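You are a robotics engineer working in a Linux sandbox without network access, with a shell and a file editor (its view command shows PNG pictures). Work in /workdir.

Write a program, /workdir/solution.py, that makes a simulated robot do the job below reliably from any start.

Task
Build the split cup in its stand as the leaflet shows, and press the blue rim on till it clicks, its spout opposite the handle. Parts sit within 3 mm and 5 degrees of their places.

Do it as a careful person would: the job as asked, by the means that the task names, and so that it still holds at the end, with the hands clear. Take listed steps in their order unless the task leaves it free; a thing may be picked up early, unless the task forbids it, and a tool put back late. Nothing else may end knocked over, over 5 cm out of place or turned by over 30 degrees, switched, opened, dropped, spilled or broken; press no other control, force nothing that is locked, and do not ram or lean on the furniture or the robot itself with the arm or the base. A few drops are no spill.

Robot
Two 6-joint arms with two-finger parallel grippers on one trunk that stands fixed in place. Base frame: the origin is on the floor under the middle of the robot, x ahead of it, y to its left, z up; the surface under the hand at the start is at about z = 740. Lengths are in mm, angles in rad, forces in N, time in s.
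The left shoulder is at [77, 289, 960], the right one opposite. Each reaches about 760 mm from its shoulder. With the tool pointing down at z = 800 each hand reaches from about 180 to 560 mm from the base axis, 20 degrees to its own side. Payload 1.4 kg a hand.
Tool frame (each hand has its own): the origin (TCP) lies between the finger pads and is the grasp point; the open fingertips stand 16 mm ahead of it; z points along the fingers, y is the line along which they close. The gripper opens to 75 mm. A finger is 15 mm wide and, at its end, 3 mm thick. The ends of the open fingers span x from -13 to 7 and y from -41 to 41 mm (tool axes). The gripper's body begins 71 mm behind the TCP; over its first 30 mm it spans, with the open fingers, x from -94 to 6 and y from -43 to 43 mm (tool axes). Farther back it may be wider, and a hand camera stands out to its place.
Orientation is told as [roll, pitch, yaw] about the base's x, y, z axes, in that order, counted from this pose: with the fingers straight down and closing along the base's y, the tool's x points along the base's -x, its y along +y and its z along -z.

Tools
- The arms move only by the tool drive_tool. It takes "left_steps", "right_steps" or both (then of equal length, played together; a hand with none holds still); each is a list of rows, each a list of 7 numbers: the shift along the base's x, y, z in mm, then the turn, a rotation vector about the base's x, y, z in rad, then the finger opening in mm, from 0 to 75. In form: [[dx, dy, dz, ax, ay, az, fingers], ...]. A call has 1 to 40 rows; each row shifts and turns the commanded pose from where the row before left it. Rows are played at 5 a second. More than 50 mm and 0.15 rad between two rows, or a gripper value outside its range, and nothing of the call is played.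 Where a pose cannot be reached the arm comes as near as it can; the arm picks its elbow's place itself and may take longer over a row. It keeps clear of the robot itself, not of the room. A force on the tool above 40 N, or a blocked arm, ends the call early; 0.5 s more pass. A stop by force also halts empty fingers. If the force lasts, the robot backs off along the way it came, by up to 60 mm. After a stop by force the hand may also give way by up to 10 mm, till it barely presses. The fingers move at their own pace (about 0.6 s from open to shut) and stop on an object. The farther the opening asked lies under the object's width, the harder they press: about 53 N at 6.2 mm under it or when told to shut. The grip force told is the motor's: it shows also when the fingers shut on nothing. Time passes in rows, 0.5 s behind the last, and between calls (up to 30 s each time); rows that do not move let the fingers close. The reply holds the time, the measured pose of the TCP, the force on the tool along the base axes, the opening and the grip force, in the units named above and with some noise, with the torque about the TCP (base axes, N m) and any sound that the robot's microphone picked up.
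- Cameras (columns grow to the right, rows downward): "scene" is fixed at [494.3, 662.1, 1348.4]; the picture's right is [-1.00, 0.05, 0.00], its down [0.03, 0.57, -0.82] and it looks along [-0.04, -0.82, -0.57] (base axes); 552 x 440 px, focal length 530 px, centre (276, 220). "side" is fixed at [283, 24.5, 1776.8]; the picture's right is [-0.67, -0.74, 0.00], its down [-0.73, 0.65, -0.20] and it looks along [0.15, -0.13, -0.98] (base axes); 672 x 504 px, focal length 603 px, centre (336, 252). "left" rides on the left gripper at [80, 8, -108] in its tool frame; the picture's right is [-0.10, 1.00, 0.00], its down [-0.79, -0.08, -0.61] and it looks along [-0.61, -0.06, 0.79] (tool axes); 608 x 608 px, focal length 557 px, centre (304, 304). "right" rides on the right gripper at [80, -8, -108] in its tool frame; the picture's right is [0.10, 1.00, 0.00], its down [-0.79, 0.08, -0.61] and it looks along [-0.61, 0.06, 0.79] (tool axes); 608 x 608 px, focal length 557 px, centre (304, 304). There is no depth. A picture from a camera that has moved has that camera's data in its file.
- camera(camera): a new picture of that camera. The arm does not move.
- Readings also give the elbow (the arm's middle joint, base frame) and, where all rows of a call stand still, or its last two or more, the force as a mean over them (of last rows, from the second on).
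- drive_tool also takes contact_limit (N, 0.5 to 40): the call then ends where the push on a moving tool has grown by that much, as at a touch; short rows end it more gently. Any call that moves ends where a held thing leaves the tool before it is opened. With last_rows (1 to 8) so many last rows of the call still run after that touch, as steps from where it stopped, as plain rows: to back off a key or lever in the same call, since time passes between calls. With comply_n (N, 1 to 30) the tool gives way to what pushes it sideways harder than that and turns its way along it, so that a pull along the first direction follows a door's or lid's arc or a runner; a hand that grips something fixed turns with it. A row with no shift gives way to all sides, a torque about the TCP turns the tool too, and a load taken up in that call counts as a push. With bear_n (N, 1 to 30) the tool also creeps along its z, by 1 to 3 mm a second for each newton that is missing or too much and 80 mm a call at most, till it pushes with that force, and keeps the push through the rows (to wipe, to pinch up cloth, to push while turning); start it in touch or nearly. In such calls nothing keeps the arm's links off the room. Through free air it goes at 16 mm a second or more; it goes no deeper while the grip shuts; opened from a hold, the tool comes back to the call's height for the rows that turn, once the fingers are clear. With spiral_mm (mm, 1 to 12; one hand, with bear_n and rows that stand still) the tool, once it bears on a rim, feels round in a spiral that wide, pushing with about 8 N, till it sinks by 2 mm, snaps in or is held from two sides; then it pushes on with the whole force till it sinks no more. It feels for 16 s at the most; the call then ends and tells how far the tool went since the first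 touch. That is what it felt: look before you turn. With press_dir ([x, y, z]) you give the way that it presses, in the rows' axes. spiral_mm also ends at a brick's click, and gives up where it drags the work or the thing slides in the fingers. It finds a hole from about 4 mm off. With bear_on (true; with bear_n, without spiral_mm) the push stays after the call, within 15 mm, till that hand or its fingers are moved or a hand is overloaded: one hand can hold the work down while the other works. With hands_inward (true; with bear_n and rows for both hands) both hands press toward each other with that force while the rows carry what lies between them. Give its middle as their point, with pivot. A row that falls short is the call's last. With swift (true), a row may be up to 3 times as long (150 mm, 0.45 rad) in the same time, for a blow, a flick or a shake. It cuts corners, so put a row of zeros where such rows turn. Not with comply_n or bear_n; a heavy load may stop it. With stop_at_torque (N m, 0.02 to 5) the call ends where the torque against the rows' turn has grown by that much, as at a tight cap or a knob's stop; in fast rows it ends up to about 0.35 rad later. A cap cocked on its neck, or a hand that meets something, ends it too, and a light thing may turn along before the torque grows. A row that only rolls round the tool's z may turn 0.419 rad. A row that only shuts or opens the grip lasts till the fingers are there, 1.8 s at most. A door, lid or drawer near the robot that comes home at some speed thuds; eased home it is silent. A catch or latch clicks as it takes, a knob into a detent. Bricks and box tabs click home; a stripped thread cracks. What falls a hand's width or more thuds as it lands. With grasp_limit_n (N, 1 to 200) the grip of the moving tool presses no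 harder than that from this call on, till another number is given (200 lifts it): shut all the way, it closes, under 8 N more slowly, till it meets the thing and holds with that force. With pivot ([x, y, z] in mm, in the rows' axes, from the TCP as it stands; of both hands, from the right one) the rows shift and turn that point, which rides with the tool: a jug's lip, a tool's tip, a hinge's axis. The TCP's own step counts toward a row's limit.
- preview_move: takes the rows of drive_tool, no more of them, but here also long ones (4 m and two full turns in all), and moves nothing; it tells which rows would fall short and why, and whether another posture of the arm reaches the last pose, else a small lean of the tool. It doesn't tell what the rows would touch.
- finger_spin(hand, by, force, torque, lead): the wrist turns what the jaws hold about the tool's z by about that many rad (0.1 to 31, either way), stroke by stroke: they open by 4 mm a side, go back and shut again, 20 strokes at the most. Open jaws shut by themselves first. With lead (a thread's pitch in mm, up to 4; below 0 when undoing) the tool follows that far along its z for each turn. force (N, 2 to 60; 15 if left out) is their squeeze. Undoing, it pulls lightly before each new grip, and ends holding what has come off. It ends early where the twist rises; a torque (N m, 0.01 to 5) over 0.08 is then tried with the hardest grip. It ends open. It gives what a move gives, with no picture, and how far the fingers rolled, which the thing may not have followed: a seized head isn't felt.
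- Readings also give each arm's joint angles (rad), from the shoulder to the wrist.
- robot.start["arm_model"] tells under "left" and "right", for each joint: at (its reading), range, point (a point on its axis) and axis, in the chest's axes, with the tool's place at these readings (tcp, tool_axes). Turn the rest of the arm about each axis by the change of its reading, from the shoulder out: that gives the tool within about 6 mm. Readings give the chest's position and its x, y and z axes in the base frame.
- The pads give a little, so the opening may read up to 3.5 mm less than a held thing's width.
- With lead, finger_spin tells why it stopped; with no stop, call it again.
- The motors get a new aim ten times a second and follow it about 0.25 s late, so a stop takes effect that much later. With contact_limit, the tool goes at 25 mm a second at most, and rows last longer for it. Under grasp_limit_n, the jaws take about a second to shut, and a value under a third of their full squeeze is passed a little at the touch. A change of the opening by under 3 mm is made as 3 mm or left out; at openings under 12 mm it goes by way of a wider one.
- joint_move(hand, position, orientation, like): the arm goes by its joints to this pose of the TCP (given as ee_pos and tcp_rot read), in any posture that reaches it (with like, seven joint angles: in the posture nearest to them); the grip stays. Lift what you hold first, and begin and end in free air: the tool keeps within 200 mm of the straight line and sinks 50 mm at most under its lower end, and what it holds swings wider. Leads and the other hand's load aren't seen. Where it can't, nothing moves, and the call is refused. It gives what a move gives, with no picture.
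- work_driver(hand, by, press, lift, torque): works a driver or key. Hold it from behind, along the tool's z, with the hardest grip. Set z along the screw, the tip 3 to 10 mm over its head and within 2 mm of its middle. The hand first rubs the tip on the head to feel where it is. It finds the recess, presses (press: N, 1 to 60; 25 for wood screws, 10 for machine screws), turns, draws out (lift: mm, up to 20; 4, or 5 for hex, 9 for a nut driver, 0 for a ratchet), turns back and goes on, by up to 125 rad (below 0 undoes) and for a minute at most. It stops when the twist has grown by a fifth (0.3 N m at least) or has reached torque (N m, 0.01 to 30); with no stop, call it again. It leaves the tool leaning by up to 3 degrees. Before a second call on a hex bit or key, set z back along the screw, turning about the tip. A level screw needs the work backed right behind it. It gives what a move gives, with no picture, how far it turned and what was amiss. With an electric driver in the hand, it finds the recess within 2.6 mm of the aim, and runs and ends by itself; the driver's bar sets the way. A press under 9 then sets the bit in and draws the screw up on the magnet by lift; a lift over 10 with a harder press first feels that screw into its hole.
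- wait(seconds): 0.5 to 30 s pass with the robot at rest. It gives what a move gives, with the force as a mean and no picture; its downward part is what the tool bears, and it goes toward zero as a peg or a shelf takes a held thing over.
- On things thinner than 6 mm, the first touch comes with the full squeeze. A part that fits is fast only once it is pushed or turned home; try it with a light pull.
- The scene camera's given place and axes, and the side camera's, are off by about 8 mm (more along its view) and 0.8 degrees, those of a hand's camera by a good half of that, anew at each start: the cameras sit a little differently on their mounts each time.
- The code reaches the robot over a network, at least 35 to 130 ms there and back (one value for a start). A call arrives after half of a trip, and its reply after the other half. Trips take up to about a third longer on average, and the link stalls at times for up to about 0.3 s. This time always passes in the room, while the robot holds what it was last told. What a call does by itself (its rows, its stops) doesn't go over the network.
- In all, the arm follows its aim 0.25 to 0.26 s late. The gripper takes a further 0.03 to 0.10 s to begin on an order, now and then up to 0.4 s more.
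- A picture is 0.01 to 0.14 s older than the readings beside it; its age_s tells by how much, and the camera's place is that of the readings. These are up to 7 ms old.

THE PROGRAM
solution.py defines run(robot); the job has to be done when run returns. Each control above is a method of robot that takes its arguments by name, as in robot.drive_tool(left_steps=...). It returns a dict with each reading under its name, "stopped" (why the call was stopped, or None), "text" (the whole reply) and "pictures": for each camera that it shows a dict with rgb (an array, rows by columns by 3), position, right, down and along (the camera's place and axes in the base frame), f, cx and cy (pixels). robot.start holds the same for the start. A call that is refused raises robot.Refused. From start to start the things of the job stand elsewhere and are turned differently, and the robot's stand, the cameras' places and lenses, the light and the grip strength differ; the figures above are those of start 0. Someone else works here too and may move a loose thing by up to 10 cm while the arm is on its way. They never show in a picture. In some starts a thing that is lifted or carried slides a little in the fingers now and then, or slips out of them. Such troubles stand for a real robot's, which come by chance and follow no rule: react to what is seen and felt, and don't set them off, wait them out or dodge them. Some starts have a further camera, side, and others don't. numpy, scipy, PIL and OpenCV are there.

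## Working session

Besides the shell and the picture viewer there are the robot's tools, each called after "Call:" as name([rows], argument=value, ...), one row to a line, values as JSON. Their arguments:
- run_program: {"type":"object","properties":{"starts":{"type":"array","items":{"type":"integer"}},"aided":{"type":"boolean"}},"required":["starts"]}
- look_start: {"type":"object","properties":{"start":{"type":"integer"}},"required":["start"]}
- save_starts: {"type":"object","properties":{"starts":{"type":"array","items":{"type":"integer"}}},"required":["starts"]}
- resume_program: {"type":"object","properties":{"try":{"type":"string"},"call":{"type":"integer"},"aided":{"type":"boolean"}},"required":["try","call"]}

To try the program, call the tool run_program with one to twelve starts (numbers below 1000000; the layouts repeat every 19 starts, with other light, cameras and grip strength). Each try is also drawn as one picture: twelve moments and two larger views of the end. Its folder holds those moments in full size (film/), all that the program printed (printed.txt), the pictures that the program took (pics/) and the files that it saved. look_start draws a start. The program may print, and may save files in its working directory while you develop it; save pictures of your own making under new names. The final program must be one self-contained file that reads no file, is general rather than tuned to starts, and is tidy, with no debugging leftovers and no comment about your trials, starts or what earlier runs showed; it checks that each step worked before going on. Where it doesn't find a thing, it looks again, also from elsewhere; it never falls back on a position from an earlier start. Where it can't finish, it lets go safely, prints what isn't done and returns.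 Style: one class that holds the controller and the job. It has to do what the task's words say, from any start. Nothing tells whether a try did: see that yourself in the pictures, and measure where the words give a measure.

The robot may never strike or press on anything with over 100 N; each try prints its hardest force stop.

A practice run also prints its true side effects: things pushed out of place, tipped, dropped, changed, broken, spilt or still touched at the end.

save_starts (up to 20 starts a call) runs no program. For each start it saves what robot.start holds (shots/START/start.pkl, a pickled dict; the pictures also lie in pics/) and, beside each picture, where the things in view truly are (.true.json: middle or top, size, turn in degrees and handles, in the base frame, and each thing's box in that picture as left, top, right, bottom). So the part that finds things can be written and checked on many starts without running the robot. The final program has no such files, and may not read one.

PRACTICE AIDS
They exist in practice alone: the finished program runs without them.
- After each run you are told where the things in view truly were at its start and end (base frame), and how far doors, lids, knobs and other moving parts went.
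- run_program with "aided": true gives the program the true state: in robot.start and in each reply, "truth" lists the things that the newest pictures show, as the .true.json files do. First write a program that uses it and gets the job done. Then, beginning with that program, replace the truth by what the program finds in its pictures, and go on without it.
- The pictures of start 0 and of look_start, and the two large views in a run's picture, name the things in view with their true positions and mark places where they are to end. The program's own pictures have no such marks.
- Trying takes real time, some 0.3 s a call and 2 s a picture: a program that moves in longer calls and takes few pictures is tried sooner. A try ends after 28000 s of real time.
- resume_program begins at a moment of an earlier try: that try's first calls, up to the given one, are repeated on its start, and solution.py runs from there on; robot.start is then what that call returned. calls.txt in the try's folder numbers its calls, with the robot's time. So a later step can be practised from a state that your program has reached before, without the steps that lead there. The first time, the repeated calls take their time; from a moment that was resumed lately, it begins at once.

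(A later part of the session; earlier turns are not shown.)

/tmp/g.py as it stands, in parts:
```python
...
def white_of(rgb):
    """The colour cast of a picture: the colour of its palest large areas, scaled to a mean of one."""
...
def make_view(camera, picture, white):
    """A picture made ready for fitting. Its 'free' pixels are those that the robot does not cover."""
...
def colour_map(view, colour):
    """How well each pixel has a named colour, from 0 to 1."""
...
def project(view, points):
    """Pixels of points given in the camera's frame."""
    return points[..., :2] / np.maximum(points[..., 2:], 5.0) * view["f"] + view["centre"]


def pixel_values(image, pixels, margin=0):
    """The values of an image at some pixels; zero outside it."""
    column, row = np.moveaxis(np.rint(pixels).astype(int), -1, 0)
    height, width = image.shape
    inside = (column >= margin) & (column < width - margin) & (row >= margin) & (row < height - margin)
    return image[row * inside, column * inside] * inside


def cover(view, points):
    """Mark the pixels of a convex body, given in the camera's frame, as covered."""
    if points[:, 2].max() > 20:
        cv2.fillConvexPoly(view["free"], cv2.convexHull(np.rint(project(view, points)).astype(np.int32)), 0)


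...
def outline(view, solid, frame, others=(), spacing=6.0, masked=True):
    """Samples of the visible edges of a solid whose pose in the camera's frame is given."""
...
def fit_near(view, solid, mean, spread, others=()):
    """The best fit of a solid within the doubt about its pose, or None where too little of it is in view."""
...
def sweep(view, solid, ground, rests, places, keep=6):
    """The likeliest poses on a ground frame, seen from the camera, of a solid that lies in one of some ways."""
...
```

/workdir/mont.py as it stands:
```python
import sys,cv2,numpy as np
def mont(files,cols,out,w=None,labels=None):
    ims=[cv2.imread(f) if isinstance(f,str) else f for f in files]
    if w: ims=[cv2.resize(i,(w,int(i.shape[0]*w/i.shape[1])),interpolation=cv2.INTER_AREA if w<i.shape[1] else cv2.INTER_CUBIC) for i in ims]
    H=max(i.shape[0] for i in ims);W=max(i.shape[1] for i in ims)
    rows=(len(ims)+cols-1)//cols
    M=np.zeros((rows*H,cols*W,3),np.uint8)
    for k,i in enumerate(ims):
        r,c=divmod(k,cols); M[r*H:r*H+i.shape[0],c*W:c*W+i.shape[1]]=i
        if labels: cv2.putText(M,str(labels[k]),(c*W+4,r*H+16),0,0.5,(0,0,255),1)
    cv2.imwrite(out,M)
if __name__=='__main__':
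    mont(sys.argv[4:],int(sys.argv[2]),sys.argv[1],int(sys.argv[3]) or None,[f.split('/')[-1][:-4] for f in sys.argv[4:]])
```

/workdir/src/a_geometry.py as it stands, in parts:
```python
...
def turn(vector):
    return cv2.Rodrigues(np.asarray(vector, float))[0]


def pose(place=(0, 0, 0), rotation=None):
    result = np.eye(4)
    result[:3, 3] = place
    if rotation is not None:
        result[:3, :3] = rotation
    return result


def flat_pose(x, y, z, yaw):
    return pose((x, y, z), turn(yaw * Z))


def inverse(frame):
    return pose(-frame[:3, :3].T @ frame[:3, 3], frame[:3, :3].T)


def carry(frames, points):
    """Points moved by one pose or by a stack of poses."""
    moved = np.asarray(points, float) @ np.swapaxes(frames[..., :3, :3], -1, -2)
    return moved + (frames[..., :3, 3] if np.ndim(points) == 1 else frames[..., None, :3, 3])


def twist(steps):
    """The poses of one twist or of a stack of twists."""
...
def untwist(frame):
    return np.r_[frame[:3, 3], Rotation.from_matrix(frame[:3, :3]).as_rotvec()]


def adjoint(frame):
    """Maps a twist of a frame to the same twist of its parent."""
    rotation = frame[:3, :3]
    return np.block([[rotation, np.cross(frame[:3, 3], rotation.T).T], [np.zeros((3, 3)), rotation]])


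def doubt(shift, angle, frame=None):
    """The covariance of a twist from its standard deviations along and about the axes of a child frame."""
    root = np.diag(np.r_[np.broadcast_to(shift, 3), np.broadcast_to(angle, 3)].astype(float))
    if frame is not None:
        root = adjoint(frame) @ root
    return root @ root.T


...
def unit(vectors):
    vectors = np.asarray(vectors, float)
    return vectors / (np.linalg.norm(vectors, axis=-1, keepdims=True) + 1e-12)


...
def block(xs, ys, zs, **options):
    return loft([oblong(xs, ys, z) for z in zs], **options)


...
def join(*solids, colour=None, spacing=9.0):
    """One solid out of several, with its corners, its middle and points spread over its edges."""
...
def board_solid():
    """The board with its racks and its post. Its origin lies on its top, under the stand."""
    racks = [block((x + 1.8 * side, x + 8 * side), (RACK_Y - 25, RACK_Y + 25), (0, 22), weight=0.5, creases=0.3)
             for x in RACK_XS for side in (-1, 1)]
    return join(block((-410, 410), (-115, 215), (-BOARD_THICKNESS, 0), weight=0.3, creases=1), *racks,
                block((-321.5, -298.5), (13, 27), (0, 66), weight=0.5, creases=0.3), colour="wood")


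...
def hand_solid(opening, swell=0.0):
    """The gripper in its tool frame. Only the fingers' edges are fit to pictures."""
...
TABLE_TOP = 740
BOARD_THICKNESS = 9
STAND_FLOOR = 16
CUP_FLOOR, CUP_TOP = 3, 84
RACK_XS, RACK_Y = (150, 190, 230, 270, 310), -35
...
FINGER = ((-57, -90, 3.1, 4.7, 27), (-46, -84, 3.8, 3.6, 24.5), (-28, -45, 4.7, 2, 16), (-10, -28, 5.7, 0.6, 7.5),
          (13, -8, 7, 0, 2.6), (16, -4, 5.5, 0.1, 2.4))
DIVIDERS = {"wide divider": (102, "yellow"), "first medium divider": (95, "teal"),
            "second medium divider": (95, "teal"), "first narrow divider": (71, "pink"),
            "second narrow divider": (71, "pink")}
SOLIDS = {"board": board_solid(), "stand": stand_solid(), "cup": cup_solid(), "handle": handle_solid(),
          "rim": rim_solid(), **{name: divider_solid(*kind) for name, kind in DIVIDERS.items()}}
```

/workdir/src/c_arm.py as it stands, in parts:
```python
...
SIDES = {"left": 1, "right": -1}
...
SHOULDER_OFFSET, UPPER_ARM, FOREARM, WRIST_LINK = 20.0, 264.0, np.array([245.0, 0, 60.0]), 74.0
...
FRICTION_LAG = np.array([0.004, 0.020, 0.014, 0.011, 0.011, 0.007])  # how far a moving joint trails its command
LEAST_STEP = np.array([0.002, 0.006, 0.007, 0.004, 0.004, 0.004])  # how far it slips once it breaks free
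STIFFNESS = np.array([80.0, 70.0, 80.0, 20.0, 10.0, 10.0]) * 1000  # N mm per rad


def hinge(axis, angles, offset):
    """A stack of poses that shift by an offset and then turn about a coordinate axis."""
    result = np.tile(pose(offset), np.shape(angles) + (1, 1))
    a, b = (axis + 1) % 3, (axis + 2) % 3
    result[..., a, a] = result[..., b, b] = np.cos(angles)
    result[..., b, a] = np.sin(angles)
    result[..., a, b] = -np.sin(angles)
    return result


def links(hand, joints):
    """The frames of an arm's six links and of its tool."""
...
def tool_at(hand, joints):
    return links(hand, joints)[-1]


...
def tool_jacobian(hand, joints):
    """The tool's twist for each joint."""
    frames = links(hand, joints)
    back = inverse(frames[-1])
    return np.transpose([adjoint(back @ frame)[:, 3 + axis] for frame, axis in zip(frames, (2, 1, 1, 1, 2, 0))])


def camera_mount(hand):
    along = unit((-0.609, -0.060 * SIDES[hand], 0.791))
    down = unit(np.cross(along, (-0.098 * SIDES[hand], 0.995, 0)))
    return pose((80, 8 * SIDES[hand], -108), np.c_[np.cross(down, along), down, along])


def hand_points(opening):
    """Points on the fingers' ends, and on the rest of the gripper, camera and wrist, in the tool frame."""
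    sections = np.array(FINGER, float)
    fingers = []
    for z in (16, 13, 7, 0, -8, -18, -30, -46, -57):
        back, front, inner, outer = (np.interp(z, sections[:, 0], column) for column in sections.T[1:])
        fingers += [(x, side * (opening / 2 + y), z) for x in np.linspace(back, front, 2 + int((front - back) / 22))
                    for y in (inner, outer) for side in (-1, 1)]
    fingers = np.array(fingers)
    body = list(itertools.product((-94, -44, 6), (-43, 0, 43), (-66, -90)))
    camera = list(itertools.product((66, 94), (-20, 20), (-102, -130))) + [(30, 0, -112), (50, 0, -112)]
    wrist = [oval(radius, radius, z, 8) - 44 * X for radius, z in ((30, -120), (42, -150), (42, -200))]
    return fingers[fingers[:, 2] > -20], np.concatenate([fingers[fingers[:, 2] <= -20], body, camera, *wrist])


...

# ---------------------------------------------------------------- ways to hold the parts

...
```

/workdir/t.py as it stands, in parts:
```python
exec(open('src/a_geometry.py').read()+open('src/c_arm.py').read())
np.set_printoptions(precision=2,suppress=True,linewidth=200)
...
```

View /workdir/v/a.png

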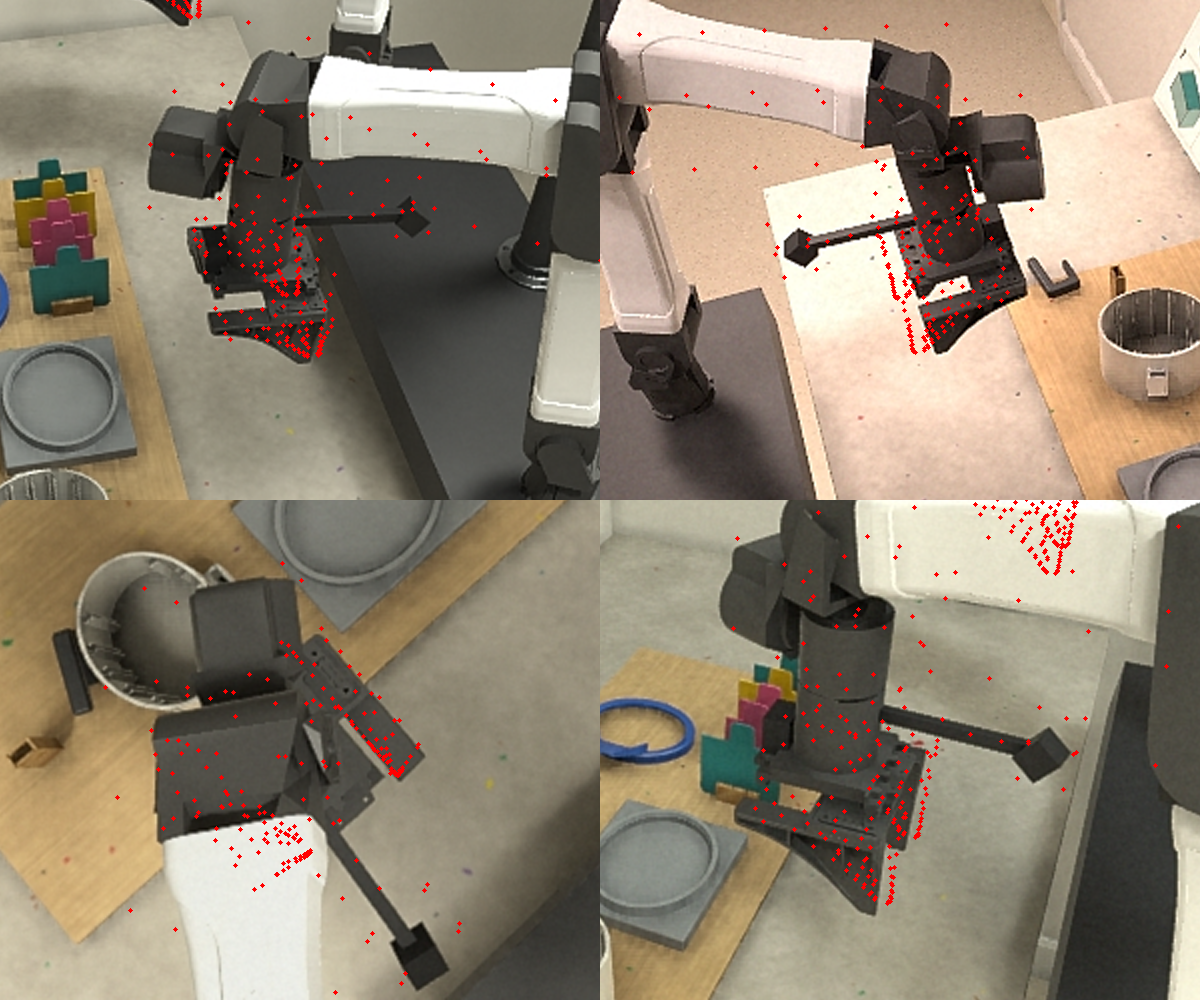

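```bash
cd /workdir && python - <<'EOF'
s=open('src/c_arm.py').read()
a=s.index('def hand_points'); b=s.index('# ---------------------------------------------------------------- ways to hold')
s=s[:a]+'''def finger_points(opening, side, zs, swell=0.0):
    """Points round a finger at some places along it, in the tool frame."""
    sections = np.array(FINGER, float)
    points = []
    for z in zs:
        back, front, inner, outer = (np.interp(z, sections[:, 0], column) for column in sections.T[1:])
        points += [(x, side * (opening / 2 + y), z + swell) for y in (inner - swell, outer + swell)
                   for x in np.linspace(back - swell, front + swell, 2 + int((front - back) / 22))]
    return np.array(points)


def hand_points(opening):
    """Points on the fingers, and on the rest of the gripper, camera and wrist, in the tool frame."""
    fingers = [finger_points(opening, side, (16, 13, 7, 0, -8, -18, -30, -46, -57)) for side in (-1, 1)]
    return np.concatenate(fingers), np.concatenate(HAND_BODIES)


def arm_bodies(hand, joints):
    """Points round the forearm and the wrist, for one posture or a stack."""
    frames = links(hand, joints)
    sleeve = [(x, y, z + x * FOREARM[2] / FOREARM[0]) for x in np.linspace(-35, 275, 8) for y in (-40, 40)
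              for z in (-35, 35)]
    return [carry(frames[2], sleeve), carry(frames[3], list(itertools.product((35, 105), (-38, 38), (-35, 30, 95))))]


def arm_points(hand, joints, opening):
    """Points on the hand and along the arm, for one posture or a stack."""
    fingers, body = hand_points(opening)
    return np.concatenate([carry(tool_at(hand, joints), np.r_[fingers[::4], body]), *arm_bodies(hand, joints)], -2)


'''+s[b:]
s=s.replace('''

def hinge(''','''HAND_BODIES = [np.array(list(itertools.product(*sides)), float) for sides in (
    ((-94, -61, -27, 6), (-44, -15, 15, 44), (-62, -90)), ((-72, -44, -16), (-28, 0, 28), (-95, -130, -170)),
    ((-15, 20, 45, 66), (-9, 9), (-108, -122)), ((68, 102), (-22, 0, 22), (-100, -134)))]


def hinge(''',1).replace("N mm per rad\nHAND","N mm per rad\nHAND")
open('src/c_arm.py','w').write(s)
EOF
sed -n 10,22p src/c_arm.py
cat > src/d_see.py <<'EOF'


# ---------------------------------------------------------------- the job

def resting(name, *turns):
    """Poses in which a part lies on the plane z = 0, with its middle over the origin."""
    frames = []
    for degrees in turns:
        rotation = turn(np.radians(degrees))
        lowest = (SOLIDS[name]["corners"] @ rotation[2]).min()
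        frames.append(pose(-rotation @ SOLIDS[name]["middle"] * (1, 1, 0) - lowest * Z, rotation))
    return frames


RESTS = {"stand": resting("stand", 0 * X), "cup": resting("cup", 0 * X), "rim": resting("rim", 0 * X),
         "handle": resting("handle", 90 * Y, -90 * Y, 90 * X),
         **{name: resting(name, 90 * Y) for name in DIVIDERS}}
HALF_TURN = flat_pose(0, 0, 0, np.pi)
NODES = [f"{hand} {part}" for hand in SIDES for part in ("joints", "tool")] + [*SIDES, "scene", "side", *SOLIDS]
SPAN = {name: slice(6 * index, 6 * index + 6) for index, name in enumerate(NODES)}
WANDER = doubt(1.2, 0.006, pose((0, 0, -100)))  # how far a hand strays from what its calibrated joints tell
GOOD_FIT = 0.40


class CupBuilder:
    """Keeps a Kalman estimate of the arms' errors, the cameras and the things, and does the job with it."""

    def __init__(self, robot):
        self.robot = robot
        self.reply = robot.start
        self.joints = {hand: self.read_joints(hand) for hand in SIDES}
        self.command = dict(self.joints)
        self.lead = {hand: np.outer((-1, 1), FRICTION_LAG) for hand in SIDES}
        self.opening = dict.fromkeys(SIDES, 75.0)
        self.offsets = {hand: np.zeros(6) for hand in SIDES}
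        self.parent, self.local = {}, {}
        self.covariance = np.zeros((6 * len(NODES),) * 2)
        pictures = robot.start["pictures"]
        self.white = {camera: white_of(picture["rgb"]) for camera, picture in pictures.items()}
        self.fixed = [camera for camera in ("side", "scene") if camera in pictures]
        for camera in self.fixed:
            axes = Rotation.from_matrix(np.transpose([pictures[camera][key] for key in ("right", "down", "along")]))
            self.assume(camera, None, pose(pictures[camera]["position"], axes.as_matrix()), doubt((7, 7, 14), 0.012))
        for hand in SIDES:
            span = SPAN[f"{hand} joints"]
            self.covariance[span, span] = np.diag([0.02, 0.02, 0.02, 0.035, 0.035, 0.06]) ** 2
            self.assume(f"{hand} tool", f"{hand} joints", pose(), WANDER)
            self.assume(hand, f"{hand} tool", camera_mount(hand), doubt((3, 3, 6), 0.007))
        self.done = []
        self.clicks = 0

    # ------------------------------------------------------------ the estimate

    def read_joints(self, hand):
        angles, side = self.reply[f"{hand}_joint angles"], SIDES[hand]
        return np.array([-side * angles[0], angles[1], angles[3], angles[4], side * (angles[5] - np.pi / 2),
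                         -side * angles[6]])

    def posture(self, hand):
        return self.joints[hand] + self.offsets[hand]

    def locate(self, name):
        """The pose of a node in the base frame, and its twist for each error of the estimate."""
        jacobian = np.zeros((6, len(self.covariance)))
        if name is None:
            return pose(), jacobian
        if name.endswith("joints"):
            hand = name.split()[0]
            jacobian[:, SPAN[name]] = tool_jacobian(hand, self.posture(hand))
            return tool_at(hand, self.posture(hand)), jacobian
        frame, jacobian = self.locate(self.parent[name])
        jacobian = adjoint(inverse(self.local[name])) @ jacobian
        jacobian[:, SPAN[name]] += np.eye(6)
        return frame @ self.local[name], jacobian

    def relate(self, name, base):
        (frame, jacobian), (origin, drift) = self.locate(name), self.locate(base)
        frame = inverse(origin) @ frame
        return frame, jacobian - adjoint(inverse(frame)) @ drift

    def where(self, name, base=None):
        return self.relate(name, base)[0]

    def spread(self, name, base):
        jacobian = self.relate(name, base)[1]
        return jacobian @ self.covariance @ jacobian.T

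    def assume(self, name, parent, frame, spread, jacobian=0.0):
        """Give a node a new pose on a parent. Its error is new too, but for what the jacobian carries over."""
        change = np.eye(len(self.covariance))
        change[SPAN[name]] = jacobian
        self.covariance = change @ self.covariance @ change.T
        self.covariance[SPAN[name], SPAN[name]] += spread
        self.parent[name], self.local[name] = parent, frame

    def attach(self, name, parent, spread):
        """Let a thing go with another from now on, and add some doubt about its pose."""
        frame, jacobian = self.relate(name, parent)
        self.assume(name, parent, frame, spread, jacobian)

    def correct(self, jacobian, spread, shift, information):
        """Take in a fit that shifted a relative pose, whose doubt was spread, and added information about it."""
        gain = self.covariance @ jacobian.T
        errors = gain @ np.linalg.solve(spread, shift)
        self.covariance -= gain @ np.linalg.solve(np.eye(6) + information @ spread, information) @ gain.T
        self.covariance = (self.covariance + self.covariance.T) / 2
        for name in self.local:
            self.local[name] = self.local[name] @ twist(errors[SPAN[name]])
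        for hand in SIDES:
            self.offsets[hand] = self.offsets[hand] + errors[SPAN[f"{hand} joints"]]

    def absorb(self, reply):
        """Take in the readings of a reply. The farther an arm went, the less is known of its hand's wander."""
        self.reply = {**self.reply, **reply}
        self.clicks += "click" in reply["text"].lower()
        for hand in SIDES:
            joints, tool = self.read_joints(hand), f"{hand} tool"
            kept = np.exp(-np.linalg.norm(joints - self.joints[hand]) / 0.8)
            self.joints[hand] = joints
            self.assume(tool, self.parent[tool], twist(kept * untwist(self.local[tool])), (1 - kept ** 2) * WANDER,
                        kept * np.eye(len(self.covariance))[SPAN[tool]])

    # ------------------------------------------------------------ seeing

    def width(self, hand):
        return self.reply[f"{hand}_gripper_width"]

    def held(self, hand):
        return next((name for name in SOLIDS if self.parent.get(name) == f"{hand} tool"), None)

    def things(self):
        return [name for name in SOLIDS if name in self.local]

    def view(self, camera, picture=None):
        """A new picture, or a given one, with the robot masked out."""
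        if picture is None:
            reply = self.robot.camera(camera=camera)
            self.absorb(reply)
            picture = reply["pictures"][camera]
        view = make_view(camera, picture, self.white[camera])
        for hand in SIDES:
            tool = self.where(f"{hand} tool", camera)
            swell = 1.2 + min(np.sqrt(np.trace(self.spread(f"{hand} tool", camera)[:3, :3])) / 2, 4)
            bodies = [finger_points(self.width(hand), side, (near[0], far[0]), swell)
                      for side in (-1, 1) for near, far in zip(FINGER, FINGER[1:])]
            bodies += [body + (swell + 2) * np.sign(body - body.mean(0))
                       for body in HAND_BODIES[:1 if hand == camera else None]]
            for body in bodies:
                cover(view, carry(tool, body))
            if hand != camera:
                for body in arm_bodies(hand, self.posture(hand)):
                    cover(view, carry(self.where(None, camera), body))
        return view

    def calibrate(self, hand):
        """Find how a hand's camera sits on its mount from the fingers in its first picture."""
        view = make_view(hand, self.robot.start["pictures"][hand], self.white[hand])
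        self.accept(self.examine(view, f"{hand} tool", hand_solid(self.width(hand))))

    def examine(self, view, name, solid=None):
        """Fit a thing to a picture near where it is believed to be."""
        solid, camera = solid or SOLIDS[name], view["camera"]
        mean, jacobian = self.relate(name, camera)
        middle = carry(mean, solid["middle"])
        distance = np.linalg.norm(middle)
        sight_line = pose(solid["middle"], mean[:3, :3].T @ turn(np.cross(Z, unit(middle))))
        noise = doubt(np.array([0.0012, 0.0012, 0.007]) * distance, 0.003 + 1e-5 * distance, sight_line)
        spread = jacobian @ self.covariance @ jacobian.T + noise
        others = [(SOLIDS[other], self.where(other, camera)) for other in self.things() if other != name]
        result = fit_near(view, solid, mean, spread, others)
        return result and {**result, "name": name, "jacobian": jacobian, "spread": spread,
                           "shift": untwist(inverse(mean) @ result["frame"])}

    def accept(self, result):
        """Take in a good fit. Tells whether it was good, or None if the thing was not in view."""
        if result is None:
            return None
        good = result["quality"] > GOOD_FIT and result["surprise"] < 60
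        if good:
            self.correct(result["jacobian"], result["spread"], result["shift"], result["information"])
        return bool(good)

    def sight(self, view, name):
        return self.accept(self.examine(view, name))

    def forget(self, name):
        self.parent.pop(name, None)
        self.local.pop(name, None)

    def choose(self, view, name, guesses):
        """Adopt the guess (parent, pose, doubt) about a thing that a picture bears out best, if any."""
        trials = []
        for guess in guesses:
            self.assume(name, *guess)
            result = self.examine(view, name)
            if result and result["quality"] > GOOD_FIT and result["evidence"] > 6:
                trials.append((result["evidence"], guess))
        if trials:
            self.assume(name, *max(trials, key=lambda trial: trial[0])[1])
        if not (trials and self.sight(view, name)):
            self.forget(name)
        return name in self.local

    def ground_level(self, places):
        """The height of the board or the table at places in the board's frame."""
        low, high = BOARD_OUTLINE
        return np.where(((places[..., :2] > low) & (places[..., :2] < high)).all(-1), 0.0, -BOARD_THICKNESS)

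    def search(self, view, name):
        """Look for a thing all over a picture."""
        self.forget(name)
        if name == "stand":
            parent, level = None, (6, 6, 3)
            places = np.mgrid[300:800:6, -450:450:6, 0:1].reshape(3, -1).T + (TABLE_TOP + BOARD_THICKNESS) * Z
        else:
            parent, level = "board", (6, 6, 0.3)
            places = np.mgrid[-620:620:6, -340:220:6, 0:1].reshape(3, -1).T.astype(float)
            places[:, 2] = self.ground_level(places)
        frames = sweep(view, SOLIDS[name], self.where(parent, view["camera"]), RESTS[name], places)
        if name == "cup":
            frames = [frame @ flip for frame in frames[:4] for flip in (pose(), HALF_TURN)]
        return self.choose(view, name, [(parent, frame, doubt(level, (0.003, 0.003, 0.12), pose(
            SOLIDS[name]["middle"], frame[:3, :3].T))) for frame in frames])

    def search_board(self, view):
        """Look for the stand, and for the board with its racks round it."""
        if not self.search(view, "stand"):
            return False
        frame, jacobian = self.locate("stand")
        flip = HALF_TURN if frame[0, 1] < 0 else pose()
        self.assume("board", None, frame @ flip, doubt((2, 2, 0.1), (1e-3, 1e-3, 0.01)), adjoint(flip) @ jacobian)
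        self.assume("stand", None, frame @ flip, 0.0, adjoint(flip) @ jacobian)
        self.attach("stand", "board", 0.0)
        if self.sight(view, "board"):
            return True
        self.forget("stand")
        self.forget("board")
        return False

    def search_racks(self, view):
        """Tell by the colours of their tabs which of the missing dividers stand in which free racks."""
        missing = [name for name in DIVIDERS if name not in self.local]
        taken = [self.where(name, "board")[:3, 3] for name in DIVIDERS if name in self.local]
        racks = [pose((x, RACK_Y, 0)) for x in RACK_XS
                 if all(np.linalg.norm(place - (x, RACK_Y, 0)) > 25 for place in taken)]
        if not missing or not racks:
            return
        tab = list(itertools.product([0], (-7, 0, 7), (86, 93, 100)))
        pixels = project(view, carry(self.where("board", view["camera"]) @ racks, tab))
        votes = np.array([pixel_values(colour_map(view, DIVIDERS[name][1]) * view["free"], pixels).mean(1)
                          for name in missing])
        for index, rack in zip(*linear_sum_assignment(-votes)):
            if votes[index, rack] > 0.5:
                self.assume(missing[index], "board", racks[rack], doubt((0.8, 3, 0.3), (0.004, 0.03, 0.015)))
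        for name in missing:
            if name in self.local and not self.sight(view, name):
                self.forget(name)
EOF
python - <<'EOF'
s=open('/workdir/src/a_geometry.py').read()
s=s.replace("block((-410, 410), (-115, 215), (-BOARD_THICKNESS, 0), weight=0.3, creases=1)","block(*zip(*BOARD_OUTLINE), (-BOARD_THICKNESS, 0), weight=0.3, creases=0.5)")
s=s.replace("BOARD_THICKNESS = 9\n","BOARD_OUTLINE, BOARD_THICKNESS = ((-410, -115), (410, 215)), 9\n")
open('/workdir/src/a_geometry.py','w').write(s)
EOF
cat > t_find.py <<'EOF'
import sys,os,pickle,json,glob,time
exec(''.join(open(f'/workdir/src/{f}.py').read() for f in('a_geometry','b_vision','c_arm','d_see')))
from mont import mont
np.set_printoptions(precision=1,suppress=True,linewidth=200)
def overlay(b,view,rgb,scale=1):
    im=rgb[...,::-1].copy(); im[view['free']==0]//=2
    im=cv2.resize(im,None,fx=scale,fy=scale,interpolation=cv2.INTER_CUBIC)
    items=[(SOLIDS[n],b.where(n,view['camera'])) for n in b.things()]
    for k,(s,T) in enumerate(items):
        o=outline(view,s,T,[x for j,x in enumerate(items) if j!=k],spacing=4/scale)
        for p in (project(view,carry(T,o['points']))+.5)*scale-.5:
            cv2.circle(im,(int(p[0]*16),int(p[1]*16)),10,[(0,0,255),(0,255,0),(255,0,255)][k%3],-1,cv2.LINE_AA,4)
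    return im
class R: pass
old=CupBuilder.accept
Q={}
def acc(s,r):
    if r: Q[r['name']]=(round(float(r['quality']),2),round(float(r['evidence'])),round(r.get('surprise',0)))
    return old(s,r)
CupBuilder.accept=acc
ims=[]
cam=sys.argv[1]
for n in map(int,sys.argv[2:]):
    r=R(); r.start=pickle.load(open(f'shots/{n}/start.pkl','rb'))
    truth=[t for f in glob.glob(f'shots/{n}/pics/*.true.json') for t in json.load(open(f))['things']]
    t0=time.time(); Q.clear()
    b=CupBuilder(r)
    for h in SIDES: b.calibrate(h)
    v=b.view(cam,r.start['pictures'][cam])
    if b.search_board(v):
        for k in('cup','rim','handle'): b.search(v,k)
        b.search_racks(v)
    out=[]
    for k,tn in(('stand','cup stand'),('cup','split cup'),('rim','spout rim'),('handle','cup handle')):
        if k in b.local:
            t=[t for t in truth if t['name']==tn][0]; F=b.where(k)
            dy=(np.degrees(np.arctan2(F[1,0],F[0,0]))-t['yaw']+180)%360-180
            out.append(f"{k} {np.round(carry(F,SOLIDS[k]['middle'])-t['centre']).astype(int)} {dy if k!='handle' else F[2,0]:.0f} {Q[k][:2]}")
        else: out.append(k+' NONE')
    print(n,f'{time.time()-t0:.0f}s',Q['left tool'],Q['right tool'],Q.get('board'),*out,sum(k in b.local for k in DIVIDERS))
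    ims.append(overlay(b,v,r.start['pictures'][cam]['rgb'],1.5))
mont(ims[:4],2,'v/a.png')
EOF
python t_find.py scene 0 1 4 11
```

```text
JOINT_LOW = np.array([-1.7, -1.2, 0.50, -1.50, -1.50, -2.03])
JOINT_HIGH = np.array([1.7, 2.0, 2.75, 1.50, 1.50, 2.03])
FRICTION_LAG = np.array([0.004, 0.020, 0.014, 0.011, 0.011, 0.007])  # how far a moving joint trails its command
LEAST_STEP = np.array([0.002, 0.006, 0.007, 0.004, 0.004, 0.004])  # how far it slips once it breaks free
STIFFNESS = np.array([80.0, 70.0, 80.0, 20.0, 10.0, 10.0]) * 1000  # N mm per rad
HAND_BODIES = [np.array(list(itertools.product(*sides)), float) for sides in (
    ((-94, -61, -27, 6), (-44, -15, 15, 44), (-62, -90)), ((-72, -44, -16), (-28, 0, 28), (-95, -130, -170)),
    ((-15, 20, 45, 66), (-9, 9), (-108, -122)), ((68, 102), (-22, 0, 22), (-100, -134)))]


def hinge(axis, angles, offset):
    """A stack of poses that shift by an offset and then turn about a coordinate axis."""
    result = np.tile(pose(offset), np.shape(angles) + (1, 1))
0 14s (0.8, 74, 8) (0.82, 74, 5) (0.47, 38, 0) stand [ 11 -17   0] 0 (0.67, 156) cup [ 10 -18   0] 1 (0.74, 221) rim [ 13 -20   0] 0 (0.77, 75) handle NONE 5
1 15s (0.82, 74, 3) (0.82, 73, 2) (0.48, 41, 0) stand [ 0 -3  0] 0 (0.76, 187) cup [ 1 -2  0] -0 (0.75, 203) rim [ 2 -3  0] 1 (0.77, 73) handle [-2 -2  0] -1 (0.75, 40) 5
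4 15s (0.8, 70, 2) (0.82, 76, 7) (0.5, 49, 0) stand [ 0 12  0] 1 (0.77, 175) cup [ 1 10  0] 13 (0.67, 126) rim [ 1 14 -1] -1 (0.75, 63) handle [-2 11  0] -1 (0.82, 34) 5
11 13s (0.8, 73, 4) (0.82, 73, 7) (0.61, 92, 0) stand [ 16 -19   0] -1 (0.74, 179) cup [ 18 -17  -1] 1 (0.74, 131) rim [ 14 -21  -1] -1 (0.78, 88) handle [ 23  -9 -10] -1 (0.8, 18) 4
```

View /workdir/v/a.png

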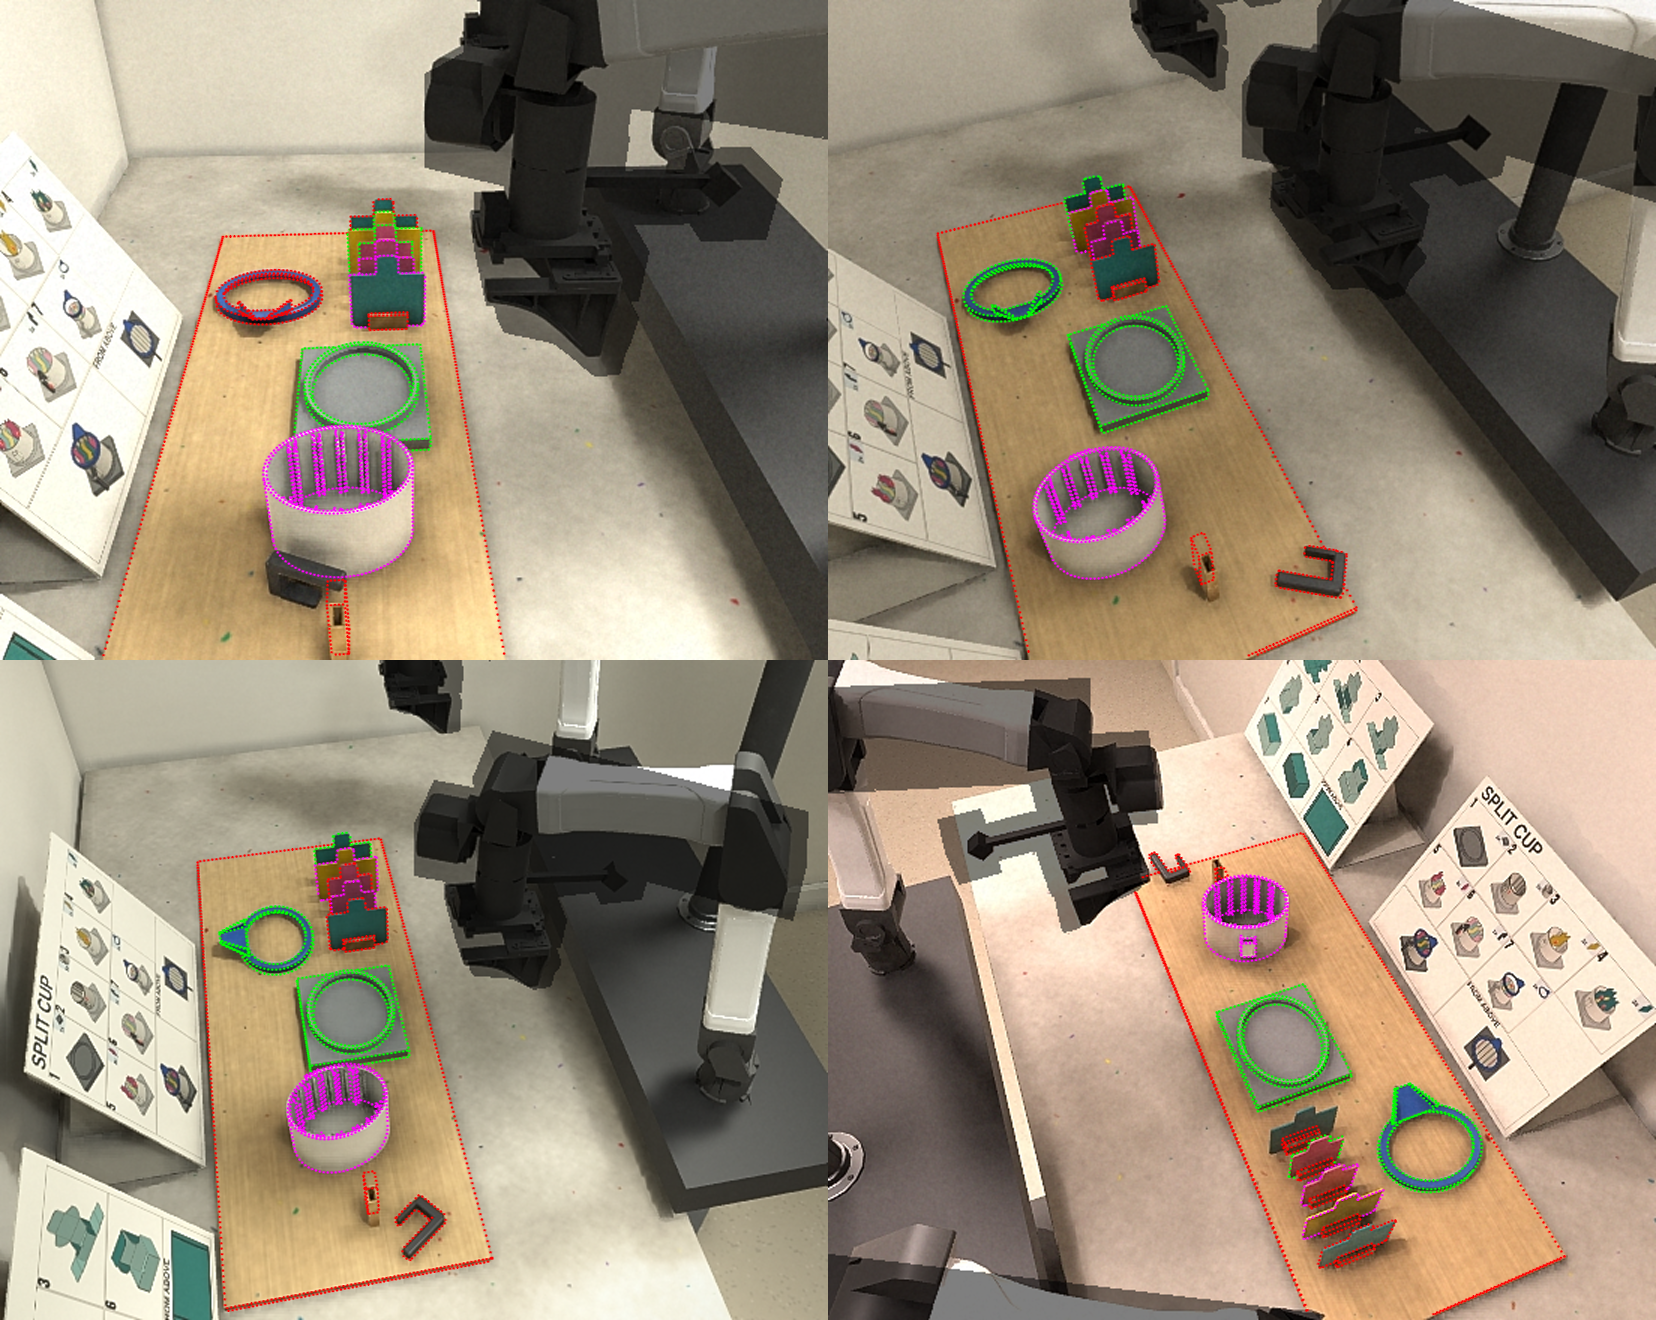

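```bash
cd /workdir && sed '/^ims=\[\]/,$d' t_find.py > t_lib.py && cat > t.py <<'EOF'
exec(open('t_lib.py').read())
post=join(block((-11.5,11.5),(-7,7),(0,66)),colour='wood')
for n,cam in((1,'scene'),(11,'scene'),(3,'scene'),(0,'side'),(7,'scene')):
    r=R(); r.start=pickle.load(open(f'shots/{n}/start.pkl','rb')); b=CupBuilder(r)
    v=b.view(cam,r.start['pictures'][cam]); b.search_board(v); b.search_racks(v)
    B=b.where('board',cam)
    f=fit_near(v,post,B@pose((-330,20,0)),doubt((8,8,.1),1e-3))
    if f: print(n,(inverse(B)@f['frame'])[:3,3],f['quality'],b.local['stand'][:3,3])
    if n==3: cv2.imwrite('v/a.png',overlay(b,v,r.start['pictures'][cam]['rgb'],4)[950:1650,1000:1800])
EOF
python t.py
```

```text
1 [-329.5   19.8    0. ] 0.5132988546036311 [-0.1 -0.1 -0. ]
11 [-329.6   19.4   -0. ] 0.517509563475525 [-0.5  0.1  0. ]
3 [-330.4   19.3    0. ] 0.43591363180673337 [-0.5  0.1  0. ]
0 [-329.2   19.8   -0. ] 0.6199816869927144 [-0.3  0.8  0. ]
7 [-330.8   20.1   -0. ] 0.6390605717496066 [-0.2 -0.2  0. ]
```

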